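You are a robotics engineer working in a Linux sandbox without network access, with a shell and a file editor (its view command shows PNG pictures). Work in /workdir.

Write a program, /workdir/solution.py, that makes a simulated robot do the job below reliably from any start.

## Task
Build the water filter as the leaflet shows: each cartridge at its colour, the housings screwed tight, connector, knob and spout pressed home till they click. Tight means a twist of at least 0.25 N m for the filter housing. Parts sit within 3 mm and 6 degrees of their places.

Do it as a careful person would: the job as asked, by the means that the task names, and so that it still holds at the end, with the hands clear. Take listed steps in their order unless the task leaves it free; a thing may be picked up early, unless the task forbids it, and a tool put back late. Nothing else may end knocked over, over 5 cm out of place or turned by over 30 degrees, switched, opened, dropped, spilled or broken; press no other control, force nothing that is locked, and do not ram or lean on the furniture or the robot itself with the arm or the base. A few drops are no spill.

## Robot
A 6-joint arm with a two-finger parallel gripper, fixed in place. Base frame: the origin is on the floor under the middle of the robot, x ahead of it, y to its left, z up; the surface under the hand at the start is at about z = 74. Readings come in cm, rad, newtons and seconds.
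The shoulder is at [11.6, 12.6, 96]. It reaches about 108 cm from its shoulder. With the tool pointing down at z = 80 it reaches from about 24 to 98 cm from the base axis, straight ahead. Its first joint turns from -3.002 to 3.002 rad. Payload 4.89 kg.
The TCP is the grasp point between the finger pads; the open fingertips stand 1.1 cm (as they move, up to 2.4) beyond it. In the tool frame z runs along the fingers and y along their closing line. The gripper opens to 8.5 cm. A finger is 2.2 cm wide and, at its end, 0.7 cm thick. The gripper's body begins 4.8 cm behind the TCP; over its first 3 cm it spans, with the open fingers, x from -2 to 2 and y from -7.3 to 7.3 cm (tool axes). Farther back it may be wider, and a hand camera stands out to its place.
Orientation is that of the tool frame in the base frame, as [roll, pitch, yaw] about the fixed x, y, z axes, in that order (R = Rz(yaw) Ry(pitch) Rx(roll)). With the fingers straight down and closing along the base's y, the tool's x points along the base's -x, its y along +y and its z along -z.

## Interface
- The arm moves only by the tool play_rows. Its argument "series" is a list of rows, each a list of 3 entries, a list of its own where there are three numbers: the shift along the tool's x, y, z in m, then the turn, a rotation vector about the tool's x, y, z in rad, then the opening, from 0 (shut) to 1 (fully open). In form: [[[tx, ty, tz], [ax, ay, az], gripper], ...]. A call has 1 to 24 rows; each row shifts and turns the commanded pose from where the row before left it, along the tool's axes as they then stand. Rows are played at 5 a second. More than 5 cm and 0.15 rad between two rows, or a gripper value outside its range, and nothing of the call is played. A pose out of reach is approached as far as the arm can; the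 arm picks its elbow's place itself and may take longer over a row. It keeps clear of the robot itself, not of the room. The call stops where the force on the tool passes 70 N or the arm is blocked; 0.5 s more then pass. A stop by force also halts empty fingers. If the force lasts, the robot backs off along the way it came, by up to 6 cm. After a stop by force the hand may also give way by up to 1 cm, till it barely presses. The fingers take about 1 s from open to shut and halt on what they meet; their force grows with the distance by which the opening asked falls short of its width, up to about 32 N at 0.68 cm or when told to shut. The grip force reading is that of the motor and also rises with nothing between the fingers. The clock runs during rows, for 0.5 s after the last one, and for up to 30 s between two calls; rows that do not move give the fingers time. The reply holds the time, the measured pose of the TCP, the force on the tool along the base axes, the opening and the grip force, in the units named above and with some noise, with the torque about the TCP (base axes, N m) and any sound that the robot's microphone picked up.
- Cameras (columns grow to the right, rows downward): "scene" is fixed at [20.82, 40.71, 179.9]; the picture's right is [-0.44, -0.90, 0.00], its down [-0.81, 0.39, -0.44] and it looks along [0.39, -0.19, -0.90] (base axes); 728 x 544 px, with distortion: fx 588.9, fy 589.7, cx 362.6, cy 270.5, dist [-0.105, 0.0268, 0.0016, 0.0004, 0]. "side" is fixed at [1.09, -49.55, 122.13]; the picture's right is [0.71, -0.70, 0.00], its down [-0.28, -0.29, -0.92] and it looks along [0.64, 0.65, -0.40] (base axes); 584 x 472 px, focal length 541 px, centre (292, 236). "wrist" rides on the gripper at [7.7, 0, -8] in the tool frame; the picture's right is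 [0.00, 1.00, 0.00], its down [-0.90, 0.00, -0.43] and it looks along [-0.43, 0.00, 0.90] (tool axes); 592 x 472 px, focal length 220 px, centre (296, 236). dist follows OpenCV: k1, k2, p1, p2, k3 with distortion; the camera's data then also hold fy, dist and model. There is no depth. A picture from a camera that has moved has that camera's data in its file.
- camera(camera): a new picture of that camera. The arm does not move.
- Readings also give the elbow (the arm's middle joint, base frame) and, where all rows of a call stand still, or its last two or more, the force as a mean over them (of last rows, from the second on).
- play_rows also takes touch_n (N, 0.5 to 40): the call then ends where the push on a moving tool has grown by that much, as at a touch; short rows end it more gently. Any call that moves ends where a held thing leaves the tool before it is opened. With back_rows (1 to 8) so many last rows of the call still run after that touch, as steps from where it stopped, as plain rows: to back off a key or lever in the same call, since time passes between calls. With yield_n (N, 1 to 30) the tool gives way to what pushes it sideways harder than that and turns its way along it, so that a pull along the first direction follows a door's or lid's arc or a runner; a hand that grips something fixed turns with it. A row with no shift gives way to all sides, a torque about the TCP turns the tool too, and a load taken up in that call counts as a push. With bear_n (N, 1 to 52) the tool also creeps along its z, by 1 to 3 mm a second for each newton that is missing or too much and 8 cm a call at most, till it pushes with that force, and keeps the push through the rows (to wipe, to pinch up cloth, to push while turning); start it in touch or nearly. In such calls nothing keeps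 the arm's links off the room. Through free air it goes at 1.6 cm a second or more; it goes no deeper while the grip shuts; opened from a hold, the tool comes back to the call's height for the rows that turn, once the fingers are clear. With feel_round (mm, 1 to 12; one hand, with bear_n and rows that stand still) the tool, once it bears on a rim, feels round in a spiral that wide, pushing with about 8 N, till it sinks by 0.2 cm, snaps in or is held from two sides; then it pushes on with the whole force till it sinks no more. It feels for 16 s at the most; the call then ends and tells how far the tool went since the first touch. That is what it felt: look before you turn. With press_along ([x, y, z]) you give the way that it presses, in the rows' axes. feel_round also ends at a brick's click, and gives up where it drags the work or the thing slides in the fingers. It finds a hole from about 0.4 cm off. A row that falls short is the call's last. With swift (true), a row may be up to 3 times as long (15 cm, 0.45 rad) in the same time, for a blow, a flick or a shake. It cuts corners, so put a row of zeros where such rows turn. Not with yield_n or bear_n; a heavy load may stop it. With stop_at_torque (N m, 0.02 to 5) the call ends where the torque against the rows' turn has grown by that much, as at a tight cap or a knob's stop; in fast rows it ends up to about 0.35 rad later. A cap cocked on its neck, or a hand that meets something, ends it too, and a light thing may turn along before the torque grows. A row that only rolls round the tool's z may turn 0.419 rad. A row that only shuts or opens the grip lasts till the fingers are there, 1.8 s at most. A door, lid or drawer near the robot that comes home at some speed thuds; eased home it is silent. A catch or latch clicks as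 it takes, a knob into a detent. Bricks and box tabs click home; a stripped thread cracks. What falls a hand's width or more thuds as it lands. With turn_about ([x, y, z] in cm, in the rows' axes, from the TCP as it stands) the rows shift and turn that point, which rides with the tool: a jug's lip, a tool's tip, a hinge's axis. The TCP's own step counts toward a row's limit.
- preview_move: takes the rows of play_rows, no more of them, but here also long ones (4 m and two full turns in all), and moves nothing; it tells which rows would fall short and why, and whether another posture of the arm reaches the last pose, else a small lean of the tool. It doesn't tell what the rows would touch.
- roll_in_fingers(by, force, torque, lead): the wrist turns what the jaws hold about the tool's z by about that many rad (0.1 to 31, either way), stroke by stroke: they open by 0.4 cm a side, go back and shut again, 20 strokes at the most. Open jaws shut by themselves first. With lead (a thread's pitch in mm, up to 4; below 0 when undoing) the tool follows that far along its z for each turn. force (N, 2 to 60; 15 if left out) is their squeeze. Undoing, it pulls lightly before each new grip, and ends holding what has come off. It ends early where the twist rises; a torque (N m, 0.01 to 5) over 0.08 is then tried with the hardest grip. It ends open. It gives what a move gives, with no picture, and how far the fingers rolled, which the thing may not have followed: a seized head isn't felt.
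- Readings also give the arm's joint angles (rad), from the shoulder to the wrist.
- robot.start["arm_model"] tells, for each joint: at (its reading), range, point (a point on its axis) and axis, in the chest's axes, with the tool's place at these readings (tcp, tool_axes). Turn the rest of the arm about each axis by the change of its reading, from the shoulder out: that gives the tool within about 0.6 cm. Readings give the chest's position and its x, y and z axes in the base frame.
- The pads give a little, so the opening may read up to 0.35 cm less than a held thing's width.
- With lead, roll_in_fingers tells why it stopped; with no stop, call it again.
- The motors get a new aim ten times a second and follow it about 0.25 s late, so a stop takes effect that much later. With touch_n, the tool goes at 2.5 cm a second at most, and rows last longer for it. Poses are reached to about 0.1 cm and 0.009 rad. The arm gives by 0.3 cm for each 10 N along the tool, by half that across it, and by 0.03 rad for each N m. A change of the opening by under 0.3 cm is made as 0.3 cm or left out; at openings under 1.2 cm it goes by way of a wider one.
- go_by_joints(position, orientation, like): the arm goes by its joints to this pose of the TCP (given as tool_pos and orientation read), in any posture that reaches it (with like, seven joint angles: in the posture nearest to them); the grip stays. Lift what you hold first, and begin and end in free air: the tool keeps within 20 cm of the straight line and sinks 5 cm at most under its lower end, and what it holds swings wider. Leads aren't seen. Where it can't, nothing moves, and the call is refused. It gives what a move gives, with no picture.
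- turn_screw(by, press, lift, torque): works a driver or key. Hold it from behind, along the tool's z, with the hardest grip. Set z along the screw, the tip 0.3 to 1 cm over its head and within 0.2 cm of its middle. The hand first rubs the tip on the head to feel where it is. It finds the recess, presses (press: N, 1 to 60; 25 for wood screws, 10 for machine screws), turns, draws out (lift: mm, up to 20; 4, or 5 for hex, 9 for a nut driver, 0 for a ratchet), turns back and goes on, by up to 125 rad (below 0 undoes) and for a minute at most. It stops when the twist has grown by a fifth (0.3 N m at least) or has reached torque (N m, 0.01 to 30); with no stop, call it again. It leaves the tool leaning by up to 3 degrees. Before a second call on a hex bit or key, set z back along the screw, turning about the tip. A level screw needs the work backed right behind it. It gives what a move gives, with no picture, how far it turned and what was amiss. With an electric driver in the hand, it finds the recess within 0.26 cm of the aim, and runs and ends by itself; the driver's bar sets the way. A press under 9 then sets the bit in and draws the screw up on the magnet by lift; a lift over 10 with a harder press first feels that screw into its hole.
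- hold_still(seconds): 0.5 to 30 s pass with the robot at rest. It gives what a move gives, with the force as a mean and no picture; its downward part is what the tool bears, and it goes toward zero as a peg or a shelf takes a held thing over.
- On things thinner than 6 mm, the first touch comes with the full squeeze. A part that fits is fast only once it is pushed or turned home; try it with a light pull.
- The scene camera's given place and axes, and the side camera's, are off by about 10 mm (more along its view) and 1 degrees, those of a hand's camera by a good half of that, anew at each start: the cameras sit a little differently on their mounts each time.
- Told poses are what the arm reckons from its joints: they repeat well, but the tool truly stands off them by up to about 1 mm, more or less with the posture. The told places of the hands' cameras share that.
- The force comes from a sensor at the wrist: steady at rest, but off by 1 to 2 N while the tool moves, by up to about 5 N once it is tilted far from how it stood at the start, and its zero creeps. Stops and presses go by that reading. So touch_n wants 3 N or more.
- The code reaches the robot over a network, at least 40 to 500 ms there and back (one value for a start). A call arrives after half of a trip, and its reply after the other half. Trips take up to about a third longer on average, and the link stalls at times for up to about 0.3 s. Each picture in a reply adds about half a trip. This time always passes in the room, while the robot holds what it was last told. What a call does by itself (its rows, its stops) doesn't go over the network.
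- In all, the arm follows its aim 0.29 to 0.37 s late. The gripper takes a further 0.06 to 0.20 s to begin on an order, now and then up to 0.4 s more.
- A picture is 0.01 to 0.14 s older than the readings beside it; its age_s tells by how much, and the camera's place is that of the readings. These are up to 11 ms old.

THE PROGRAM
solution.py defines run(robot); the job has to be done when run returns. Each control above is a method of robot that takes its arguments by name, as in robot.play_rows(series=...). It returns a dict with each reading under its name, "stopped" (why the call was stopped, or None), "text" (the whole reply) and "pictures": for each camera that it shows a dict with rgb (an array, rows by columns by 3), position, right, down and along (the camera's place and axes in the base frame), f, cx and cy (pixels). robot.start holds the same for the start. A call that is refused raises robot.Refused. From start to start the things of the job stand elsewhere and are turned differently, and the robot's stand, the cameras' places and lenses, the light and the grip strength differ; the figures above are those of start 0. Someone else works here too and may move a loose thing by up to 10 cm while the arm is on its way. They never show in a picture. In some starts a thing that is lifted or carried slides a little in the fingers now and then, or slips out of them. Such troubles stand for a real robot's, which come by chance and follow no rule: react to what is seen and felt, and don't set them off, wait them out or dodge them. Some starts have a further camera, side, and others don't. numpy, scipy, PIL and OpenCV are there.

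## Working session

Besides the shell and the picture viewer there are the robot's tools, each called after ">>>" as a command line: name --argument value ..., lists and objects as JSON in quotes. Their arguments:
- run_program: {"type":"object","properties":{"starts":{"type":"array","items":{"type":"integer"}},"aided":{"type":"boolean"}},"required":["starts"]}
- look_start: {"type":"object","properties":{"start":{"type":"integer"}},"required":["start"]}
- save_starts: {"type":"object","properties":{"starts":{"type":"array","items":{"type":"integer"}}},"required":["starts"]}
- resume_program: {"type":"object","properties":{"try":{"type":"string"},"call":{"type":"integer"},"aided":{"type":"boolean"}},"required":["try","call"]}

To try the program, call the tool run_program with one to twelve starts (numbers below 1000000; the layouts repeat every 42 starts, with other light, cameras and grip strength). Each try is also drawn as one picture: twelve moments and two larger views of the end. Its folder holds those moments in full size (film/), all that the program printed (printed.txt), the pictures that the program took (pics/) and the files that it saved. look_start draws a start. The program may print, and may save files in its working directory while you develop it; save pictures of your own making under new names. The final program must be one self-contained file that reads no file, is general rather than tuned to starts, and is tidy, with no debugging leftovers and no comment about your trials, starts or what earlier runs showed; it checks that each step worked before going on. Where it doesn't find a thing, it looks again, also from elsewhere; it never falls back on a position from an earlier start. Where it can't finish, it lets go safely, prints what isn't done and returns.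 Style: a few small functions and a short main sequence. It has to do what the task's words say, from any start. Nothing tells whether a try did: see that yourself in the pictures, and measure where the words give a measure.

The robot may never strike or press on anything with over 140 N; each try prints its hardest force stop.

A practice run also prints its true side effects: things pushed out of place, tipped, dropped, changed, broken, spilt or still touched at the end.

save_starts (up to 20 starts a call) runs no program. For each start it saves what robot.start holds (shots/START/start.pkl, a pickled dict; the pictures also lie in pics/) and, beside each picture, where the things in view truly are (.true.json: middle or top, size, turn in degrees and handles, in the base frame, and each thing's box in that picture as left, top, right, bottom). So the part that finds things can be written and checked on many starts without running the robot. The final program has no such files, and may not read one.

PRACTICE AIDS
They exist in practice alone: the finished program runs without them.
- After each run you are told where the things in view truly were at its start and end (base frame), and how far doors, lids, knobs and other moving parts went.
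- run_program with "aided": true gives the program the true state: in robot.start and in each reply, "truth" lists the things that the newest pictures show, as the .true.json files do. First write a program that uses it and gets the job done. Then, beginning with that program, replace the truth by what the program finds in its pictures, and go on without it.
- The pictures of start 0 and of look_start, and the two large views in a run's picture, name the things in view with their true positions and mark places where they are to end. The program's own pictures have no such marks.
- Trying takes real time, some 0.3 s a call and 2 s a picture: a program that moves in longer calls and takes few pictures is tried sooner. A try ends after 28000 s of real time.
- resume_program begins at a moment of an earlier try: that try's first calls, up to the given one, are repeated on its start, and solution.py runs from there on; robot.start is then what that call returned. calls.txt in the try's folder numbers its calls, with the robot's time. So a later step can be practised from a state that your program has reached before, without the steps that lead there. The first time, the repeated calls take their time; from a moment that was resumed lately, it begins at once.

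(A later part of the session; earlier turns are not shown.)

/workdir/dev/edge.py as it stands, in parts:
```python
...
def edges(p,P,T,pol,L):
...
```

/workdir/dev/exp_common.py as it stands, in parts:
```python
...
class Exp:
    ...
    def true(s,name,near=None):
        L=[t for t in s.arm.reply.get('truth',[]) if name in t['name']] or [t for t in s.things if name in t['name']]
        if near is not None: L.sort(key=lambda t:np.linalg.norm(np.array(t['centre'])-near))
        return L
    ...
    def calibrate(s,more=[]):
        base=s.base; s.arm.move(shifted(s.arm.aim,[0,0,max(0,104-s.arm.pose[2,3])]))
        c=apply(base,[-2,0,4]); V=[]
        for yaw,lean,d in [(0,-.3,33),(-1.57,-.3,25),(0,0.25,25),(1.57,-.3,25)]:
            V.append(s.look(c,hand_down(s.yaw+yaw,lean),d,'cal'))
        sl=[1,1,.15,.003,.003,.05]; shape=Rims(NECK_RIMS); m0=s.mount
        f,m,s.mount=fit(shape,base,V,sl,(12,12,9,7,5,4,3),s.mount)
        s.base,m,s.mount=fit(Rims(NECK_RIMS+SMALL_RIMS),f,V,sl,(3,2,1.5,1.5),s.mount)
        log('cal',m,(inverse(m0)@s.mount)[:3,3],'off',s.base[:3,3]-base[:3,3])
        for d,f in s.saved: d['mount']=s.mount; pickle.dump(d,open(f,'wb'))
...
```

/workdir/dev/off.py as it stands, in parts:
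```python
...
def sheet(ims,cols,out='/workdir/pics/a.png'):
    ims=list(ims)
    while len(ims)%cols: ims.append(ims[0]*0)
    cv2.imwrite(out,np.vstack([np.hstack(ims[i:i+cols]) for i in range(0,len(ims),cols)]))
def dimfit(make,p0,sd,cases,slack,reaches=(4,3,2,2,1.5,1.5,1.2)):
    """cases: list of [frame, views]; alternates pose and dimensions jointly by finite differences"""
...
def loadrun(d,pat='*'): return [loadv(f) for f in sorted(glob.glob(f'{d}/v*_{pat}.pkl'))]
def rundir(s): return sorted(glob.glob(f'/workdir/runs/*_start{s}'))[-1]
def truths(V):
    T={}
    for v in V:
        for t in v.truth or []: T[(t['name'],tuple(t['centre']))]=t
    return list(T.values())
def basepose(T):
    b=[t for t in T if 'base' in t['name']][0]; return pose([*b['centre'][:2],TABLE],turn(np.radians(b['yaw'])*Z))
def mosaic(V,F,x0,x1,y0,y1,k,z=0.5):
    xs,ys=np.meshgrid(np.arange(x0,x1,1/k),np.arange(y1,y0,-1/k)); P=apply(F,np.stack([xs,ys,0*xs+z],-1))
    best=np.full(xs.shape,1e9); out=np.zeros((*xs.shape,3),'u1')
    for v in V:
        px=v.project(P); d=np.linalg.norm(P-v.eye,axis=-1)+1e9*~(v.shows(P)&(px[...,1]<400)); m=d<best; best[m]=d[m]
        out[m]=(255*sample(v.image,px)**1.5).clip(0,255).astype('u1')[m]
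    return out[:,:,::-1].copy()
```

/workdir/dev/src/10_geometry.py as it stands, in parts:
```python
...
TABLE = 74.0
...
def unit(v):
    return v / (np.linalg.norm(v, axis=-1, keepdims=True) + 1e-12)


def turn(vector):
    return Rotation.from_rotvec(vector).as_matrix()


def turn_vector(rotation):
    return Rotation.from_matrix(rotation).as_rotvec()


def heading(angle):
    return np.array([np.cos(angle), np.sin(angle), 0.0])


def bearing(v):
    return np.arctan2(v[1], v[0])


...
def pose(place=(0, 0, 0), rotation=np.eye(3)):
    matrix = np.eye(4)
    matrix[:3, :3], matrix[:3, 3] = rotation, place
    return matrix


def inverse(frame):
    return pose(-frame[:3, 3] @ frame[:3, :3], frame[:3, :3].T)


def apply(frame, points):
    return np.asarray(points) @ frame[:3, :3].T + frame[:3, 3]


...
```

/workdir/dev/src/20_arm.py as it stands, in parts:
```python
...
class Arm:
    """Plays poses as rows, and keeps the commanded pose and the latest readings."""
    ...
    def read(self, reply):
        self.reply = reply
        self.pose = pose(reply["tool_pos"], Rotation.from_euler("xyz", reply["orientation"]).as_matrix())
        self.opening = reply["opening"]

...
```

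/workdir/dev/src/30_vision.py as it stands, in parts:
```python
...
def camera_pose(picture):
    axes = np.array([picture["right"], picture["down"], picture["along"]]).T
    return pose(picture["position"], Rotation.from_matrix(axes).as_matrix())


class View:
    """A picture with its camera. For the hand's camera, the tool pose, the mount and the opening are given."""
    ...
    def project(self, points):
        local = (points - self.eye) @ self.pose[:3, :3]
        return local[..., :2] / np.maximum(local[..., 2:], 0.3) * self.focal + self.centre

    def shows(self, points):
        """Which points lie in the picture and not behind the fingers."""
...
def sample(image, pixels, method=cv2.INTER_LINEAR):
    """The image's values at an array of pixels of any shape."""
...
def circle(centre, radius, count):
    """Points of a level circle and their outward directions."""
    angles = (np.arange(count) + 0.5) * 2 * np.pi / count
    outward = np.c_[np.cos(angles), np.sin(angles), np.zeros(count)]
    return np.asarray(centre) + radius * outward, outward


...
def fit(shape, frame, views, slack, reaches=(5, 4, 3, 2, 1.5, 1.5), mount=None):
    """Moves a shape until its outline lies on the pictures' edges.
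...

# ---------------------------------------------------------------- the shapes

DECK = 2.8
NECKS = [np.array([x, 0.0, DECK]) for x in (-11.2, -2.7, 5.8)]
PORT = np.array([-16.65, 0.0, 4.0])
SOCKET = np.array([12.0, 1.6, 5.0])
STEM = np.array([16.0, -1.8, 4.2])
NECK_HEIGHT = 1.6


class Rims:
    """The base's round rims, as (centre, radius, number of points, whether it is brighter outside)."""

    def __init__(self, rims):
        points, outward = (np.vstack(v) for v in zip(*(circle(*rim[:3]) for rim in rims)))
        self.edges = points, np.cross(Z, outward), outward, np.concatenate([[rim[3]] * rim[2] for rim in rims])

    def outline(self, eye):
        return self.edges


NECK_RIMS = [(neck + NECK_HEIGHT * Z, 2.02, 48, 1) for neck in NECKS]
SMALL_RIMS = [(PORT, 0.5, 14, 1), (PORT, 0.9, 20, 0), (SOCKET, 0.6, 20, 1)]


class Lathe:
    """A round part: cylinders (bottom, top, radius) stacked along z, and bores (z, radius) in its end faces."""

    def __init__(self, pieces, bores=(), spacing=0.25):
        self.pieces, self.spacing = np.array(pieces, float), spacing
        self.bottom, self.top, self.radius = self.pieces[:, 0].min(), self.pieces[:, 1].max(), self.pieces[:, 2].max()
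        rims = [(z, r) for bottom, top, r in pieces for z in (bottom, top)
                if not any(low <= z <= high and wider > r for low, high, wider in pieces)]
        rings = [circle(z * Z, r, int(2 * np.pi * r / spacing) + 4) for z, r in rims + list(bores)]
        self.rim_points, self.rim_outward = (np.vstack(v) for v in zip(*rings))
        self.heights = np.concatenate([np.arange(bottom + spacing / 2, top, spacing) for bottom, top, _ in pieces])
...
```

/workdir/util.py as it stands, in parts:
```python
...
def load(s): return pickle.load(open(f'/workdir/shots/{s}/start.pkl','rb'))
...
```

View /workdir/pics/a.png

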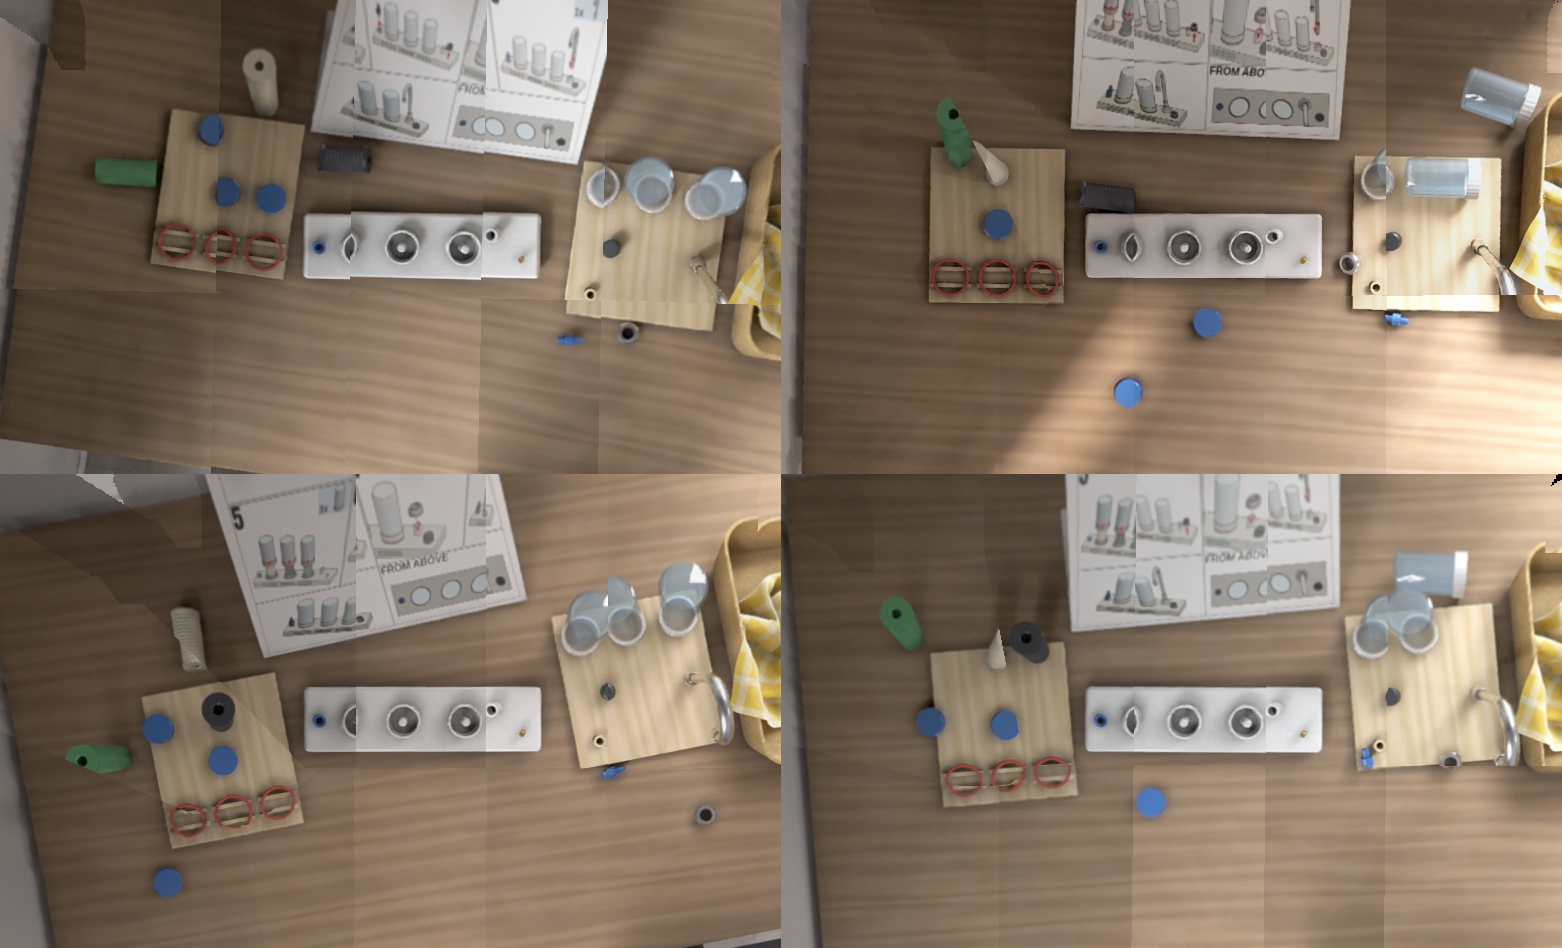

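```bash
cd /workdir/dev && cat > m8.py <<'E'
from off import *
V=loadrun(rundir(133))
d=pickle.load(open(rundir(133)+'/start.pkl','rb'))
ims=[cv2.resize((255*(v.rgb/255.)**.8).astype('u1')[:,:,::-1],(592,472)) for v in (V[7],V[9],V[11],V[12],V[14])]
ims.append(cv2.resize(cv2.imdecode(d['pictures']['scene']['rgb'],1)[:,:,::-1],(592,472)))
sheet(ims,3)
E
python3 m8.py
```

```text
(no output)
```

View /workdir/pics/a.png

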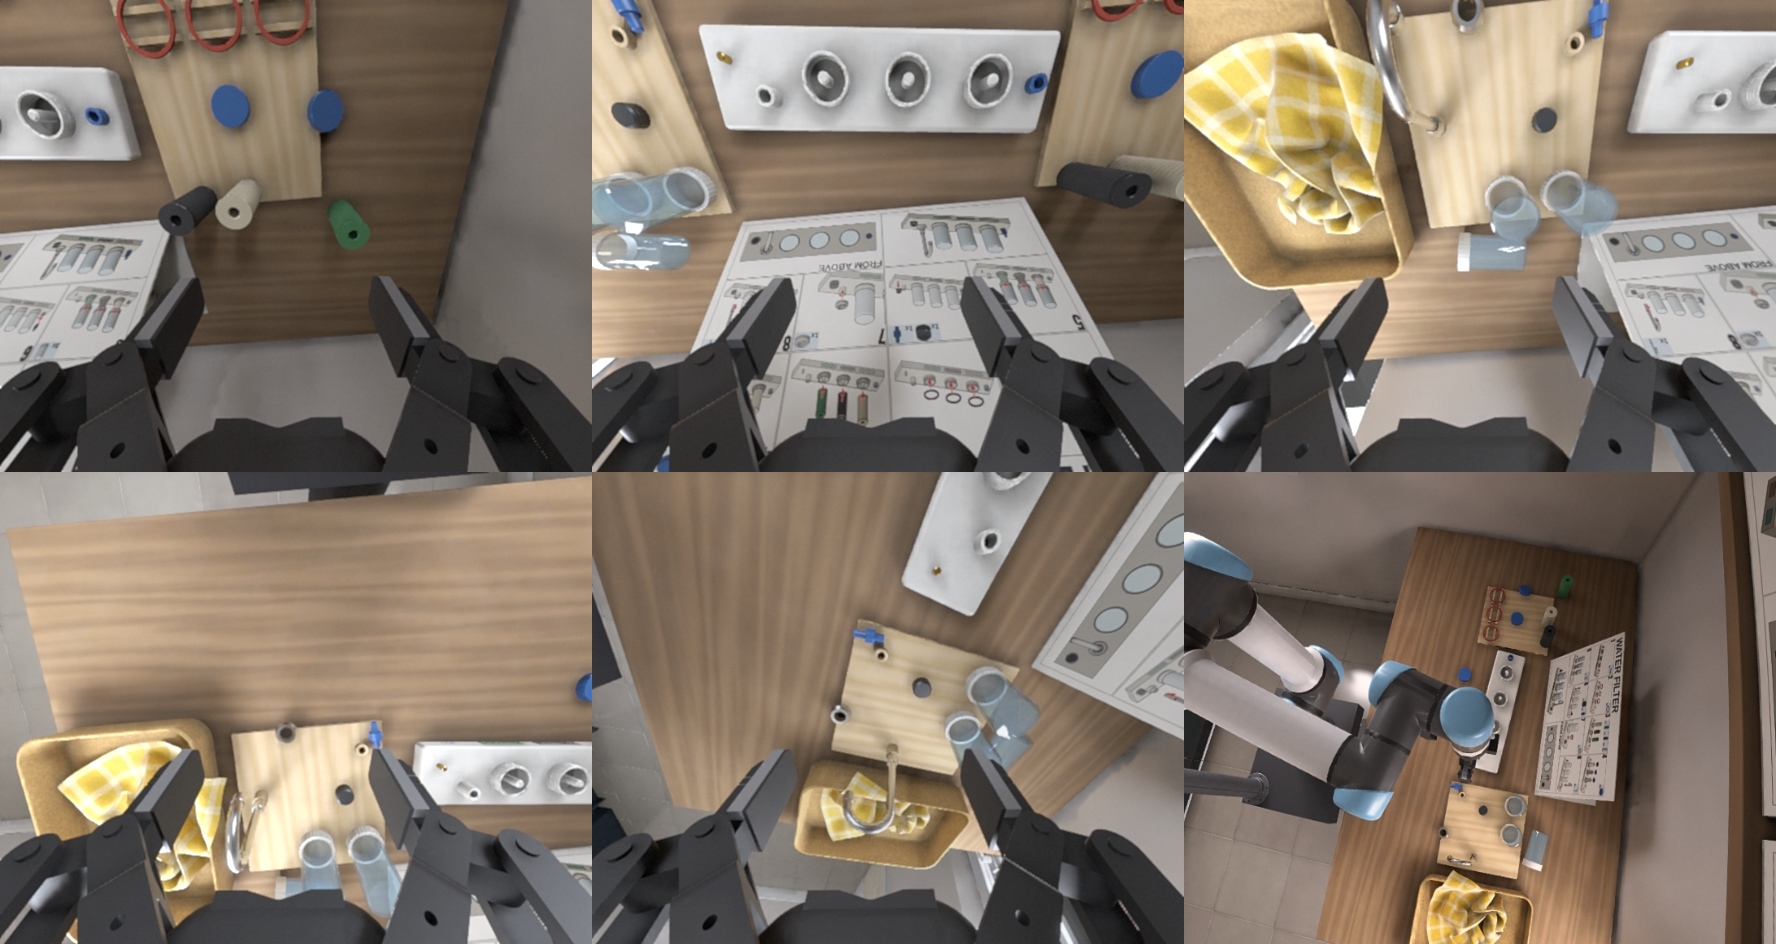

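```bash
cd /workdir/dev && python3 - <<'E'
s=open('src/30_vision.py').read()
i=s.index('# ---------------------------------------------------------------- the shapes')
open('src/30_vision.py','w').write(s[:i].rstrip()+'\n')
lathe=s[s.index('class Lathe:'):]
new='''

# ---------------------------------------------------------------- the shapes

def stroke(start, end, polarity=0, spacing=0.8):
    """A straight edge. The polarity is 1 where it is brighter on its right, -1 where darker and 0 where unknown."""
    start, span = np.array(start, float), np.subtract(end, start)
    count = int(np.linalg.norm(span) / spacing) + 1
    tangents = np.tile(unit(span), (count, 1))
    return start + np.outer((np.arange(count) + 0.5) / count, span), tangents, unit(np.cross(tangents, Z)), np.full(count, polarity)


def rim(centre, radius, count, polarity=0):
    points, outward = circle(centre, radius, count)
    return points, np.cross(Z, outward), outward, np.full(count, polarity)


def border(length, width, height, polarity, corner=0.5):
    """The four edges of a level rectangle."""
    x, y = length / 2, width / 2
    sides = [([corner - x, -y], [x - corner, -y]), ([x, corner - y], [x, y - corner])]
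    return [stroke([*(sign * np.array(a)), height], [*(sign * np.array(b)), height], polarity) for a, b in sides for sign in (1, -1)]


class Wire:
    """A shape whose edges are the same from wherever it is seen."""

    def __init__(self, *edges):
        self.edges = tuple(map(np.concatenate, zip(*edges)))

    def outline(self, eye):
        return self.edges


'''+lathe+'''

DECK = 2.8
NECKS = [np.array([x, 0.0, DECK]) for x in (-11.2, -2.7, 5.8)]
PORT = np.array([-16.65, 0.0, 4.0])
SOCKET = np.array([12.0, 1.6, 5.0])
STEM = np.array([16.0, -1.8, 4.2])
NECK_HEIGHT = 1.6
NECK_RIMS = [rim(neck + NECK_HEIGHT * Z, 2.02, 48, 1) for neck in NECKS]
SMALL_RIMS = [rim(PORT, 0.5, 14, 1), rim(PORT, 0.9, 20), rim(SOCKET, 0.6, 20, 1)]
'''
open('src/35_shapes.py','w').write(new)
open('src/40_find.py','w').write('''

# ---------------------------------------------------------------- finding things

class Plan:
    """A level grid of places on the table, between two corners given in a frame."""

    def __init__(self, frame, low, high, cell):
        self.frame, self.low, self.cell = frame, np.array(low, float), cell
        x, y = np.meshgrid(np.arange(low[0], high[0], cell), np.arange(low[1], high[1], cell))
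        self.points, self.shape = apply(frame, np.dstack([x, y, 0 * x])), x.shape

    def peaks(self, merit, apart, count):
        """The places and grid indices of the highest local maxima."""
        top = (merit == ndimage.maximum_filter(merit, 2 * int(apart / self.cell) + 1)) & (merit > 0)
        cells = np.argwhere(top)[np.argsort(-merit[top])[:count]]
        return [(self.points[tuple(cell)], tuple(cell)) for cell in cells]


def edge_evidence(views, plan, height):
    """How clearly the pictures get brighter at each place on a level plane, in each of 16 directions."""
    points = plan.points + height * Z
    ways = np.array([heading(angle)[:2] for angle in np.arange(16) * np.pi / 8], np.float32)
    total, count = np.zeros((*plan.shape, 16), np.float32), np.full(plan.shape, 0.5, np.float32)
    for view in views:
        nearness = np.minimum(1, (35 / np.linalg.norm(points - view.eye, axis=2)) ** 2) * view.shows(points) if view.tool is not None \\
            else view.shows(points)
        if nearness.any():
            grey = sample(cv2.GaussianBlur(view.image.mean(2), (0, 0), 1.0), view.project(points))
            slope = np.dstack(np.gradient(grey)[::-1])
            size = np.linalg.norm(slope, axis=2, keepdims=True)
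            total += np.maximum(slope / (size + 1e-6) @ ways.T, 0) ** 6 * size / (size + 0.015) * nearness[..., None].astype(np.float32)
            count += nearness
    return np.moveaxis(total / count[..., None], 2, 0)


def search(wire, views, plan, yaws, count):
    """The poses on the table at which a shape's edges are best borne out."""
    points, _, outward, polarity = (part[::len(wire.edges[0]) // 90 + 1] for part in wire.edges)
    margin = int(np.linalg.norm(points[:, :2], axis=1).max() / plan.cell) + 1
    wide = Plan(plan.frame, plan.low - margin * plan.cell, plan.low + (np.array(plan.shape[::-1]) + margin) * plan.cell, plan.cell)
    levels = np.round(points[:, 2] / 0.6) * 0.6
    evidence = {level: edge_evidence(views, wide, level) for level in set(levels)}
    merit = np.zeros((len(yaws), *plan.shape), np.float32)
    for layer, yaw in zip(merit, yaws):
        cells = np.round(points @ turn(yaw * Z).T / plan.cell).astype(int) + margin
        for (column, row, _), way, sign, level in zip(cells, outward, polarity, levels):
            facing = int(np.round((bearing(way) + yaw) * 8 / np.pi))
            for side in ([0, 8], [0], [8])[sign]:
                layer += evidence[level][(facing + side) % 16, row:row + plan.shape[0], column:column + plan.shape[1]]
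    return [pose(place, plan.frame[:3, :3] @ turn(yaws[merit[:, row, column].argmax()] * Z))
            for place, (row, column) in plan.peaks(merit.max(0), 2.0, count)]


def find_wire(wire, views, plan, yaws, height_slack=0.1):
    """The best pose of a shape that stands on the table, and the share of its edges that were found."""
    slack = [1, 1, height_slack, 0.003, 0.003, 0.05]
    fits = [fit(wire, frame, views, slack)[:2] for frame in search(wire, views, plan, yaws, 3)]
    return max(fits, key=lambda result: result[1], default=(None, 0.0))
''')
E
sed -i 's/Rims(NECK_RIMS+SMALL_RIMS)/Wire(*NECK_RIMS,*SMALL_RIMS)/; s/Rims(NECK_RIMS)/Wire(*NECK_RIMS)/' exp_common.py
cat > m9.py <<'E'
from off import *
import time,json
BASE=Wire(*NECK_RIMS,*border(36.6,9.1,DECK,-1))
for s in list(range(0,45))+[84,85,1000,1001,5000]:
    st=pickle.load(open(f'/workdir/shots/{s}/start.pkl','rb')); arm=Arm(type('R',(),{'start':st}))
    T=[t for f in glob.glob(f'/workdir/shots/{s}/pics/*.true.json') for t in (lambda j:j if isinstance(j,list) else j['things'])(json.load(open(f)))]
    B=basepose(T); out=[]
    for cam in ('wrist','scene'):
        p=st['pictures'][cam]; t=time.time()
        v=View(p,arm.pose,inverse(arm.pose)@camera_pose(p),arm.opening) if cam=='wrist' else View(p)
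        f,m=find_wire(BASE,[v],Plan(pose([0,0,TABLE]),(25,-60),(95,70),0.6),np.arange(0,2*np.pi,0.05),1.5)
        out+=[cam,(f[:3,3]-B[:3,3]).round(1),round(np.degrees(bearing((inverse(B)@f)[:3,0])),1),round(m,2),round(time.time()-t,1)]
    print(s,*out)
E
ls /workdir/shots/0 /workdir/shots/0/pics; head -c 300 /workdir/shots/0/pics/*wrist*true.json; python3 m9.py
```

```text
/workdir/shots/0:
pics
start.pkl

/workdir/shots/0/pics:
000_scene.json
000_scene.png
000_scene.true.json
000_side.json
000_side.png
000_side.true.json
000_wrist.json
000_wrist.png
000_wrist.true.json
{"time_s": 0.0, "things": [{"name": "filter base", "centre": [57.0, 20.4, 76.6], "size": [37.0, 9.5, 5.2], "yaw": -83.0, "tilt": 0, "foot_top_z": [74.0, 79.2], "box": [339, 143, 556, 220]}, {"name": "housing seal", "centre": [53.0, 58.5, 75.9], "size": [5.5, 5.5, 0.4], "yaw": -90.0, "tilt": 0, "foot0 wrist [ 0.  -0.3  0.2] 0.7 0.74 0.3 scene [ 1.3 -0.7  1.3] -0.3 0.83 0.3
1 wrist [-0.   0.5 -0.8] 0.3 0.79 0.3 scene [-2.2 -2.   0.9] -0.0 0.66 0.3
2 wrist [-0.2  0.5  0.7] 0.1 0.83 0.3 scene [1.5 1.  1.8] -1.2 0.92 0.3
3 wrist [ 4.  27.6 -0.4] 79.5 0.28 0.3 scene [-0.7  0.2  0.8] 1.2 0.72 0.3
4 wrist [ 0.1 -0.4 -0.4] 0.2 0.83 0.3 scene [ 0.8 -0.6 -0.4] 0.2 0.88 0.3
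5 wrist [ 0.1  0.1 -0.6] 1.0 0.74 0.3 scene [4.  0.4 2.3] -0.9 0.68 0.3
6 wrist [ 0.6 -0.9  0.1] -0.6 0.53 0.3 scene [-2.4 -0.1  1. ] 1.4 0.7 0.3
7 wrist [ 0.5 -0.7  0.3] -0.5 0.66 0.3 scene [ 1.1 -0.   0.2] 0.2 0.74 0.3
8 wrist [-0.1  0.1  0.3] -0.2 0.73 0.3 scene [-1.7 -1.5  0.7] -1.0 0.75 0.3
9 wrist [ 0.6 -0.5 -0.6] -0.7 0.81 0.3 scene [1.2 1.9 1.7] 0.2 0.75 0.3
10 wrist [-1.3  0.4  0.6] -1.2 0.64 0.3 scene [ 1.4 -0.5  0.6] 1.1 0.69 0.3
11 wrist [-0.6  1.   0.6] 0.1 0.86 0.3 scene [-0.2 -2.5  0.4] -1.6 0.79 0.3
12 wrist [ 0.1 -0.3  0.3] -0.4 0.59 0.3 scene [-0.5 -1.1  0.8] -1.4 0.8 0.3
13 wrist [-0.7 -0.4 -0.5] 0.3 0.81 0.3 scene [-4.   0.2  0.6] 0.1 0.75 0.3
14 wrist [-0.6 -0.1  0.8] 0.6 0.95 0.3 scene [2.8 6.4 0.3] -179.2 0.7 0.3
15 wrist [-0.3 -0.3 -0.1] -0.6 0.78 0.3 scene [2.6 0.5 0.5] 0.1 0.8 0.3
16 wrist [ 9.6 26.  -0.8] -84.5 0.39 0.3 scene [-1.   0.1  1.6] -0.3 0.74 0.3
17 wrist [-0.8 -0.4 -0.2] -1.6 0.76 0.3 scene [ 0.3 -0.9  0.3] -0.8 0.46 0.3
18 wrist [ 0.1 -0.6  0.7] -0.4 0.77 0.3 scene [-1.8 -1.2 -1.1] 1.0 0.76 0.4
19 wrist [-0.6  0.5  0.4] -0.2 0.75 0.3 scene [ 1.1 -1.9  1.6] -0.6 0.7 0.3
20 wrist [ 0.2 -0.2 -1.8] 0.5 0.76 0.3 scene [30.9 15.7 -0.9] -89.1 0.46 0.3
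21 wrist [-1.7 -0.2  1.3] -3.9 0.57 0.3 scene [ 0.1 -0.9  0.9] 1.1 0.68 0.3
22 wrist [0.7 0.2 0.4] -0.7 0.8 0.3 scene [ 1.3 -1.3  1.4] 0.3 0.77 0.3
23 wrist [ 0.3 -0.4 -0.1] 0.0 0.73 0.3 scene [-0.2  2.  -1.5] 0.6 0.75 0.3
24 wrist [-0.1  0.6 -0.7] 0.4 0.79 0.3 scene [-1.3  1.   1.6] 0.4 0.62 0.3
25 wrist [ 0.8 -0.8  0.1] 0.4 0.79 0.3 scene [0.  0.3 1.2] -0.2 0.75 0.3
26 wrist [-0.1  0.1  1.1] -0.3 0.93 0.3 scene [-1.2 -0.7  1.7] -1.2 0.71 0.3
27 wrist [0.5 0.2 0.2] 0.2 0.76 0.3 scene [ 0.2 -1.2  0.9] 0.3 0.75 0.3
28 wrist [-0.5 -0.5 -0.7] -0.6 0.82 0.3 scene [ 1.8 -1.1  2.1] 0.1 0.79 0.3
29 wrist [-0.1  5.7 -1.4] -179.3 0.72 0.3 scene [-0.6 -0.1  1.4] 0.5 0.82 0.3
30 wrist [ 2.5  5.5 -1. ] 179.2 0.81 0.3 scene [-0.3  0.9 -0.5] -0.8 0.91 0.3
31 wrist [ 0.1 -0.7 -0.1] 0.2 0.95 0.3 scene [ 2.8  2.  -0.8] -0.2 0.91 0.3
32 wrist [-0.1  0.4 -0.4] -0.7 0.75 0.3 scene [ 0.  -0.1 -0.2] -0.4 0.82 0.3
33 wrist [-0.1 -0.1  0.6] 0.8 0.74 0.3 scene [-0.   1.9  1.1] -0.3 0.7 0.3
34 wrist [-1.  -0.1  0.1] -0.4 0.88 0.3 scene [ 0.3  0.7 -1.8] 0.2 0.77 0.3
35 wrist [-1.1 -1.1  1. ] 0.7 0.63 0.4 scene [0.8 1.2 0.5] 0.9 0.58 0.3
36 wrist [-0.5 -0.   0.3] -0.1 0.92 0.3 scene [-3.4 -2.  -0.8] -0.2 0.85 0.3
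37 wrist [-0.9  0.7  0.9] 0.5 0.81 0.3 scene [-0.9  0.6 -1.1] -0.4 0.36 0.3
38 wrist [ 0.9  0.1 -0.2] 1.0 0.71 0.3 scene [-0.4 -2.   0.4] 0.1 0.71 0.3
39 wrist [ 0.4 -0.1  0. ] -1.3 0.52 0.3 scene [-0.9 -1.6 -0.4] 0.4 0.82 0.3
40 wrist [ 0.1 -0.4 -0.3] -0.1 0.72 0.3 scene [-2.7 -0.4  0.1] 0.2 0.76 0.3
41 wrist [-0.8 -0.6  1.1] -0.3 0.87 0.3 scene [-1.1  1.2 -0. ] 0.6 0.57 0.3
42 wrist [-0.   5.  -1.4] 179.5 0.68 0.3 scene [-1.4  0.5  0.3] -0.9 0.6 0.3
43 wrist [ 0.7  0.3 -0.4] 0.1 0.86 0.3 scene [-0.  -0.9  1.6] 0.4 0.82 0.3
44 wrist [0.5 0.2 0.2] 0.3 0.65 0.3 scene [0.3 2.1 0.8] 1.0 0.77 0.3
84 wrist [-0.1  0.3  0.7] -0.3 0.71 0.3 scene [ 1.6 -0.8  2.4] 0.1 0.71 0.3
85 wrist [-0.1  0.2  0.2] -0.2 0.72 0.3 scene [ 0.5 -1.4  0.7] 1.7 0.71 0.3
1000 wrist [-1.  -8.2 -0.3] -0.6 0.53 0.3 scene [-0.1 -1.3 -0. ] 0.1 0.82 0.3
1001 wrist [-0.7  0.7  0.7] -0.5 0.59 0.3 scene [ 0.2 -1.3  0.2] -0.6 0.94 0.3
5000 wrist [-0.8 -0.1  0.9] -0.1 0.82 0.3 scene [-0.5 -0.6  0.2] -0.8 0.91 0.3
```

```bash
cd /workdir/dev && cat >> off.py <<'E'
def survey(s):
    V=loadrun(rundir(s)); T=truths(V); B=basepose(T)
    B=fit(Wire(*NECK_RIMS,*SMALL_RIMS),B,V[:4],[1,1,.15,.003,.003,.05],(3,2,1.5,1.5))[0]
    return V,T,B
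def rel(B,f):
    r=inverse(B)@f; return np.r_[r[:3,3],np.degrees(bearing(r[:3,0]))].round(2)
def draw(v,items,gamma=.8):
    im=(255*(v.rgb/255.)**gamma).astype('u1')[:,:,::-1].copy()
    for s,f in items:
        P=apply(f,s.outline(apply(inverse(f),v.eye))[0])
        for p in v.project(P)[v.shows(P)]: cv2.circle(im,tuple(np.round(p*16).astype(int).tolist()),12,(0,0,255),-1,cv2.LINE_AA,4)
    return im
E
cat > m10.py <<'E'
from off import *
c1=[];c2=[];c3=[]
for s in range(126,138):
    V,T,B=survey(s); yaws=np.arange(-.4,.41,.025)
    a,m1=find_wire(Wire(*border(21,24,1,-1)),V,Plan(B,(-45,-15),(-20,25),.4),yaws)
    b,m2=find_wire(Wire(*border(23,24,1,-1)),V,Plan(B,(20,-15),(45,25),.4),yaws)
    print(s,rel(B,a),round(m1,2),rel(B,b),round(m2,2))
    c1.append([a,V]);c2.append([b,V]);c3.append([B,V,[.01,.01,.01,.001,.001,.001]])
sl=[1,1,.1,.003,.003,.05]
dimfit(lambda p:Wire(*border(p[0],p[1],p[2],-1)),[21,24,1],[1,1,.3],c1,sl,(7,5,4,3,2,2))
dimfit(lambda p:Wire(*border(p[0],p[1],p[2],-1)),[23,24,1],[1,1,.3],c2,sl,(7,5,4,3,2,2))
dimfit(lambda p:Wire(*border(p[0],p[1],p[2],-1)),[36.6,9.1,2.8],[1,1,.3],c3,sl,(7,5,4,3,2,2))
pickle.dump([(a[0],b[0]) for a,b in zip(c1,c2)],open('boards.pkl','wb'))
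ims=[]
for i in (0,4,7,9):
    ims+=[mosaic(c1[i][1][4:],c1[i][0],-13,13,-14,14,16,1.8),mosaic(c2[i][1][4:],c2[i][0],-13,13,-14,14,16,1.5)]
sheet(ims,4)
E
time python3 m10.py
```

```text
126 [-30.58   7.35  -0.06  -6.69] 0.4 [34.84  0.35  0.11 -6.69] 0.42
127 [-32.34   2.83   0.04  -0.56] 0.8 [34.73  1.63 -0.06 -0.9 ] 0.78
128 [-33.12   0.75   0.04   1.13] 0.86 [32.77  2.05  0.07  1.15] 0.66
129 [-32.22   9.74  -0.02 -10.48] 0.84 [34.12 -1.82  0.03 -9.22] 0.8
130 [-31.18  -6.77   0.12  11.21] 0.78 [33.59  6.09 -0.05 11.16] 0.71
131 [-31.03  -0.28  -0.01   3.64] 0.76 [34.9   3.93  0.01  3.55] 0.66
132 [-32.65   0.81   0.04   5.97] 0.9 [34.1   7.52 -0.05  5.59] 0.81
133 [-31.3   -1.31   0.11   5.48] 0.74 [34.4   5.04  0.08  5.46] 0.69
134 [-31.23  -0.51   0.03   3.27] 0.75 [34.72  3.18  0.01  3.17] 0.77
135 [-33.25  -2.37   0.08   3.72] 0.73 [34.49  3.68  0.07  7.39] 0.68
136 [-32.5    1.92   0.03   0.06] 0.79 [33.48  2.02 -0.04  0.03] 0.78
137 [-33.4    3.2    0.03  -5.61] 0.78 [32.31 -3.2   0.12 -5.58] 0.79
dims [20.991 23.979  1.012] sd [0.01  0.011 0.03 ] match 0.76
dims [22.991 23.978  1.007] sd [0.013 0.012 0.03 ] match 0.72
dims [37.076  9.523  2.493] sd [0.012 0.005 0.007] match 0.73
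real	0m13.786s
user	0m15.120s
sys	0m0.869s
```

View /workdir/pics/a.png

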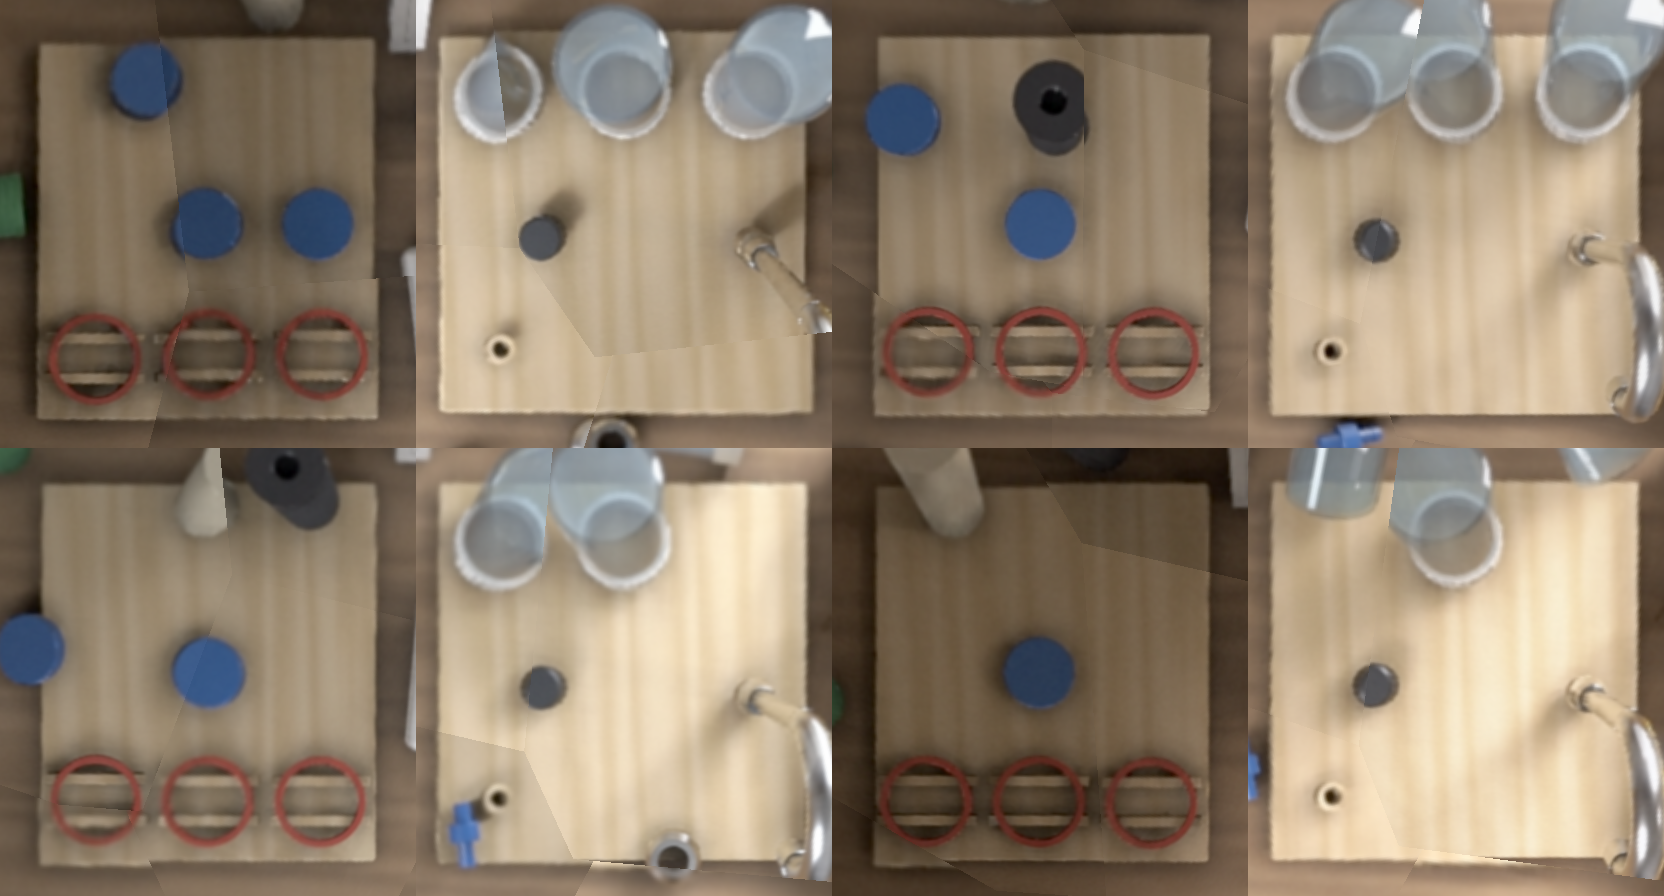

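```bash
cd /workdir/dev && grep -h cal ../runs/011_start*/log.txt; cat > m11.py <<'E'
from off import *
bd=pickle.load(open('boards.pkl','rb'))
for i,s in enumerate(range(126,138)):
    V,T,B=survey(s); m0=V[0].d['mount']
    sl=[1,1,.15,.003,.003,.05]
    per=[fit(Wire(*NECK_RIMS),B,[v],[1e-4]*6,(1.5,))[1] for v in V]
    B2,m,m1=fit(Wire(*NECK_RIMS,*SMALL_RIMS),B,V,sl,(5,4,3,2,1.5,1.5),m0)
    d=inverse(m0)@m1
    print(s,np.round(per,1),round(m,2),d[:3,3].round(2),np.degrees(turn_vector(d[:3,:3])).round(2),(B2-basepose(T))[:3,3].round(2), round(V[0].focal[0],1))
E
python3 m11.py; cat > m8.py <<'E'
from off import *
bd=pickle.load(open('boards.pkl','rb'))
ims=[]
for i,z in ((7,6),(7,8),(7,10),(4,8)):
    V,T,B=survey(126+i)
    a=mosaic([V[11]],bd[i][1],5,45,-25,25,10,z); b=mosaic([V[12],V[14]][:1],bd[i][1],5,45,-25,25,10,z)
    ims.append((a//2+b//2))
sheet(ims,4)
E
python3 m8.py
```

```text
cal 0.9191919 [ 1.02 -0.03 -0.43] off [-0.1  -0.06  0.01]
cal 0.970674 [ 0.65 -0.24  0.22] off [-0.1  -0.05 -0.13]
cal 0.92793626 [ 0.03 -0.31  0.45] off [-0.07 -0.08 -0.16]
cal 0.9079613 [-0.43 -0.23  1.65] off [-0.08  0.03 -0.13]
cal 0.962017 [ 0.12 -0.1   0.04] off [-0.01  0.   -0.1 ]
cal 0.9734849 [ 0.58 -0.25 -1.21] off [ 0.05 -0.15  0.01]
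cal 0.976873 [-0.44  0.34  0.27] off [-0.08 -0.05 -0.13]
cal 0.8885883 [0.23 0.13 0.35] off [-0.06 -0.03 -0.12]
cal 0.9419192 [-0.05 -0.12  1.28] off [-0.01 -0.07 -0.02]
cal 0.9346423 [-0.16 -0.5   0.03] off [-0.06 -0.04 -0.07]
cal 0.9742358 [-0.64 -0.1  -0.7 ] off [ 0.01  0.09 -0.  ]
cal 0.939148 [ 0.32 -0.15 -1.21] off [ 0.02 -0.04 -0.02]
126 [0.8 0.9 1.  0.9 0.5 0.3 0.3 0.2 0.2 0.2 0.2 0.1 0.2 0.2 0.2 0.2] 0.88 [-0.3  -0.14  0.1 ] [-0.29  0.66 -0.78] [-0.07 -0.04 -0.02] 219.7
127 [1.  0.9 1.  1.  1.  1.  0.8 0.5 0.5 0.8 0.5 0.3 0.3 0.3 0.3 0. ] 0.93 [ 0.1  -0.01  0.06] [ 0.01 -0.23 -0.13] [-0.09 -0.05 -0.15] 219.7
128 [0.9 1.  1.  1.  1.  0.8 0.3 0.2 0.6 0.8 0.8 0.  0.4 0.7 0.  0. ] 0.89 [0.  0.  0.1] [0.02 0.   0.21] [-0.07 -0.09 -0.17] 219.7
129 [0.9 0.8 1.  0.9 0.9 0.8 0.6 1.  0.6 1.  0.8 0.  0.7 1.  0.  0. ] 0.9 [0.01 0.03 0.07] [ 0.1  -0.03  0.16] [-0.08  0.03 -0.18] 219.7
130 [1.  0.9 1.  1.  1.  0.9 0.6 0.8 0.6 0.9 0.7 0.1 0.2 0.5 0.9 0. ] 0.96 [0.14 0.06 0.07] [ 0.12 -0.31 -0.11] [-0.01 -0.01 -0.11] 219.7
131 [1.  1.  1.  1.  1.  0.7 0.4 0.7 0.7 0.8 0.5 0.2 0.4 1.  0.5 0.3] 0.97 [-0.08  0.07 -0.02] [ 0.14  0.15 -0.25] [ 0.05 -0.14  0.06] 219.7
132 [1.  1.  1.  1.  1.  1.  1.  0.7 0.9 1.  0.9 0.  1.  0.9 0.  0. ] 0.96 [0.01 0.03 0.01] [ 0.08 -0.03  0.08] [-0.09 -0.06 -0.1 ] 219.7
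133 [1.  0.9 0.9 0.9 0.8 0.8 0.5 0.5 0.7 0.6 0.6 0.5 0.3 0.4 0.  0. ] 0.87 [0.02 0.09 0.14] [ 0.2  -0.06 -0.17] [-0.03 -0.04 -0.16] 219.7
134 [0.9 0.9 0.9 1.  1.  0.9 0.5 0.6 0.7 0.8 0.3 0.  0.4 0.8 0.  0. ] 0.91 [ 0.03  0.19 -0.05] [ 0.36 -0.05  0.2 ] [-0.03 -0.07  0.02] 219.7
135 [1.  0.9 1.  0.9 0.9 0.8 0.4 0.5 0.4 0.7 0.3 0.1 0.2 0.5 0.4 0.4] 0.93 [ 0.03 -0.02  0.08] [-0.02 -0.05 -0.37] [-0.02 -0.04 -0.1 ] 219.7
136 [1.  0.9 1.  1.  1.  0.9 0.8 0.7 0.9 0.9 1.  0.6 0.7 1.  0.8 1. ] 0.93 [ 0.01 -0.05  0.04] [-0.1  -0.01 -0.12] [ 0.01  0.09 -0.02] 219.7
137 [1.  0.9 1.  1.  1.  0.8 0.3 0.6 0.8 0.5 0.7 0.4 0.8 1.  0.4 0.4] 0.92 [-0.11  0.02  0.11] [ 0.09  0.17 -0.09] [ 0.03 -0.04 -0.04] 219.7
```

View /workdir/pics/a.png

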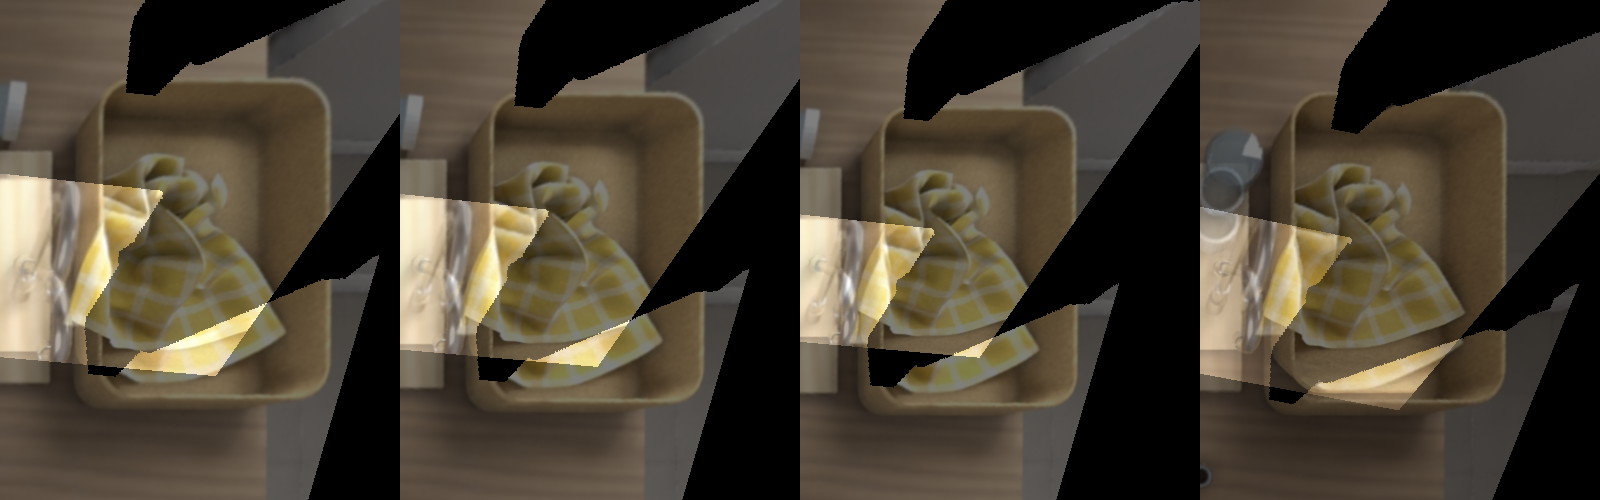

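```bash
cd /workdir/dev && cat >> off.py <<'E'
_S={}
def survey(s):
    if s in _S: return _S[s]
    V=loadrun(rundir(s)); T=truths(V); B=basepose(T)
    B,m,mount=fit(Wire(*NECK_RIMS,*SMALL_RIMS),B,V,[1,1,.15,.003,.003,.05],(5,4,4,3,3,2,1.5,1.5),V[0].d['mount'])
    return V,T,B
E
cat > m12.py <<'E'
from off import *
def leaf(p):
    w,t,z0=p; up=np.array([0,np.sin(t),np.cos(t)]); a=np.array([-w/2,0,z0]); b=np.array([w/2,0,z0])
    return Wire(stroke(a,b,-1),stroke(b,b+9*up,-1),stroke(a+9*up,a,-1))
def leaf2(p):
    w,t,z0=p; up=np.array([0,np.sin(t),np.cos(t)]); a=np.array([-w/2,0,z0]); b=np.array([w/2,0,z0])
    return Wire(stroke(a,b,-1),stroke(b,b+25*up,-1),stroke(a+25*up,a,-1))
c1=[];c2=[];ims=[]
for s in range(126,138):
    V,T,B=survey(s); yaws=np.arange(-.4,.41,.025)
    b,m2=find_wire(Wire(*border(23,24,1,-1)),V,Plan(B,(20,-15),(45,25),.4),yaws)
    a,m1=find_wire(leaf([42,.47,.1]),V,Plan(B,(-20,6),(20,30),.4),yaws)
    k,m3=find_wire(Wire(*border(21,30.5,8.5,0,3)),V,Plan(b,(18,-15),(40,15),.4),yaws,.5)
    w,m4=find_wire(Wire(stroke([0,-25,0],[0,25,0],0)),V,Plan(B,(-80,0),(-46,1),.4),yaws)
    print(s,round(m2,2),rel(B,a),round(m1,2),rel(b,k),round(m3,2),rel(B,w),round(m4,2),rel(b,w),rel(b,a))
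    c1.append([a,V]);c2.append([k,V])
sl=[1,1,.1,.003,.003,.05]
p=dimfit(leaf2,[42,.47,.1],[1,.1,.3],c1,sl,(7,5,4,3,2,2))
q=dimfit(lambda p:Wire(*border(p[0],p[1],p[2],0,3)),[21,30.5,8.5],[1,1,1],c2,sl,(9,7,5,4,3,2,2))
for i in (0,7,9):
    V=c1[i][1]; it=[(leaf2(p),c1[i][0]),(Wire(*border(*q,0,3)),c2[i][0])]
    ims+=[draw(V[k],it) for k in (10,11,14)]
sheet(ims[:6],3)
E
time python3 m12.py
```

```text
126 0.74 [ 3.16 15.23  0.15 -6.76] 0.91 [24.8   0.15 -0.17 -0.02] 0.42 [-64.24   0.43  -0.01  -6.57] 0.55 [-98.65 -10.97  -0.16   0.05] [-33.41  11.5    0.12  -0.14]
127 0.83 [ 0.16 17.34  0.06 -2.26] 0.91 [22.85  1.85  0.01 -1.69] 0.56 [-63.68   0.4   -0.02  -1.14] 0.52 [-98.45  -2.68  -0.26  -0.28] [-34.87  15.21   0.04  -1.4 ]
128 0.74 [-0.95 12.87  0.12  1.31] 0.9 [23.23  0.51 -0.2  -1.68] 0.38 [-65.61   0.8   -0.     1.23] 0.52 [-98.32   0.72  -0.18   0.02] [-33.42  11.41   0.05   0.09]
129 0.84 [ 2.84 14.93  0.14 -9.33] 0.86 [24.09  0.47  0.04 -0.27] 0.49 [-65.22   0.8   -0.    -9.06] 0.51 [-98.5  -13.28   0.11   0.08] [-33.55  11.47   0.24  -0.19]
130 0.84 [-4.3  14.    0.19 12.46] 0.88 [24.3   0.47 -0.61 -1.43] 0.5 [-65.5    0.42  -0.    10.74] 0.43 [-98.39  13.57   0.03  -0.35] [-35.72  15.12   0.19   1.37]
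131 0.83 [-1.49 16.82  0.16  1.95] 0.89 [24.22  0.1  -0.28 -0.45] 0.54 [-63.54   0.    -0.02   3.48] 0.41 [-98.51   2.04  -0.35   0.05] [-35.56  15.12   0.1   -1.48]
132 0.82 [-0.43 15.62  0.19  5.55] 0.9 [22.26 -0.14 -0.03 -0.43] 0.47 [-64.28   0.38   0.01   5.37] 0.52 [-98.6    2.41  -0.17  -0.21] [-33.57  11.38   0.2   -0.03]
133 0.81 [ 0.19 15.46  0.14  5.54] 0.89 [24.57  0.59 -0.83 -0.06] 0.61 [-64.07  -0.01  -0.01   4.79] 0.47 [-98.55   4.07   0.06  -0.39] [-33.15  13.67   0.16   0.36]
134 0.83 [ 0.64 12.75  0.14  3.24] 0.83 [23.34  0.26 -0.31 -0.7 ] 0.61 [-63.88   0.8   -0.02   2.79] 0.44 [-98.56   3.39   0.17  -0.58] [-33.45  11.52   0.2   -0.14]
135 0.9 [-0.96 11.33  0.19  6.  ] 0.91 [24.37  0.22 -0.5  -0.09] 0.49 [-64.17  -0.02  -0.01   6.65] 0.36 [-98.44   8.6   -0.1   -0.43] [-34.3   12.06   0.17  -1.08]
136 0.79 [-3.31 17.38  0.13 -5.23] 0.9 [24.98  0.21 -0.4  -0.06] 0.47 [-64.92   0.4   -0.01  -0.34] 0.51 [-98.42  -1.58  -0.03  -0.34] [-36.81  15.4    0.12  -5.23]
137 0.85 [-0.17 14.79  0.12 -5.3 ] 0.9 [24.4   0.55  0.11  0.13] 0.47 [-66.47   0.01  -0.01  -5.88] 0.47 [-98.6   -6.66  -0.08  -0.1 ] [-34.13  14.73   0.11   0.48]
dims [42.045  0.364  0.144] sd [0.012 0.016 0.032] match 0.8
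dims [22.418 31.31   7.159] sd [0.031 0.026 0.037] match 0.67
real	0m47.516s
user	0m48.109s
sys	0m0.681s
```

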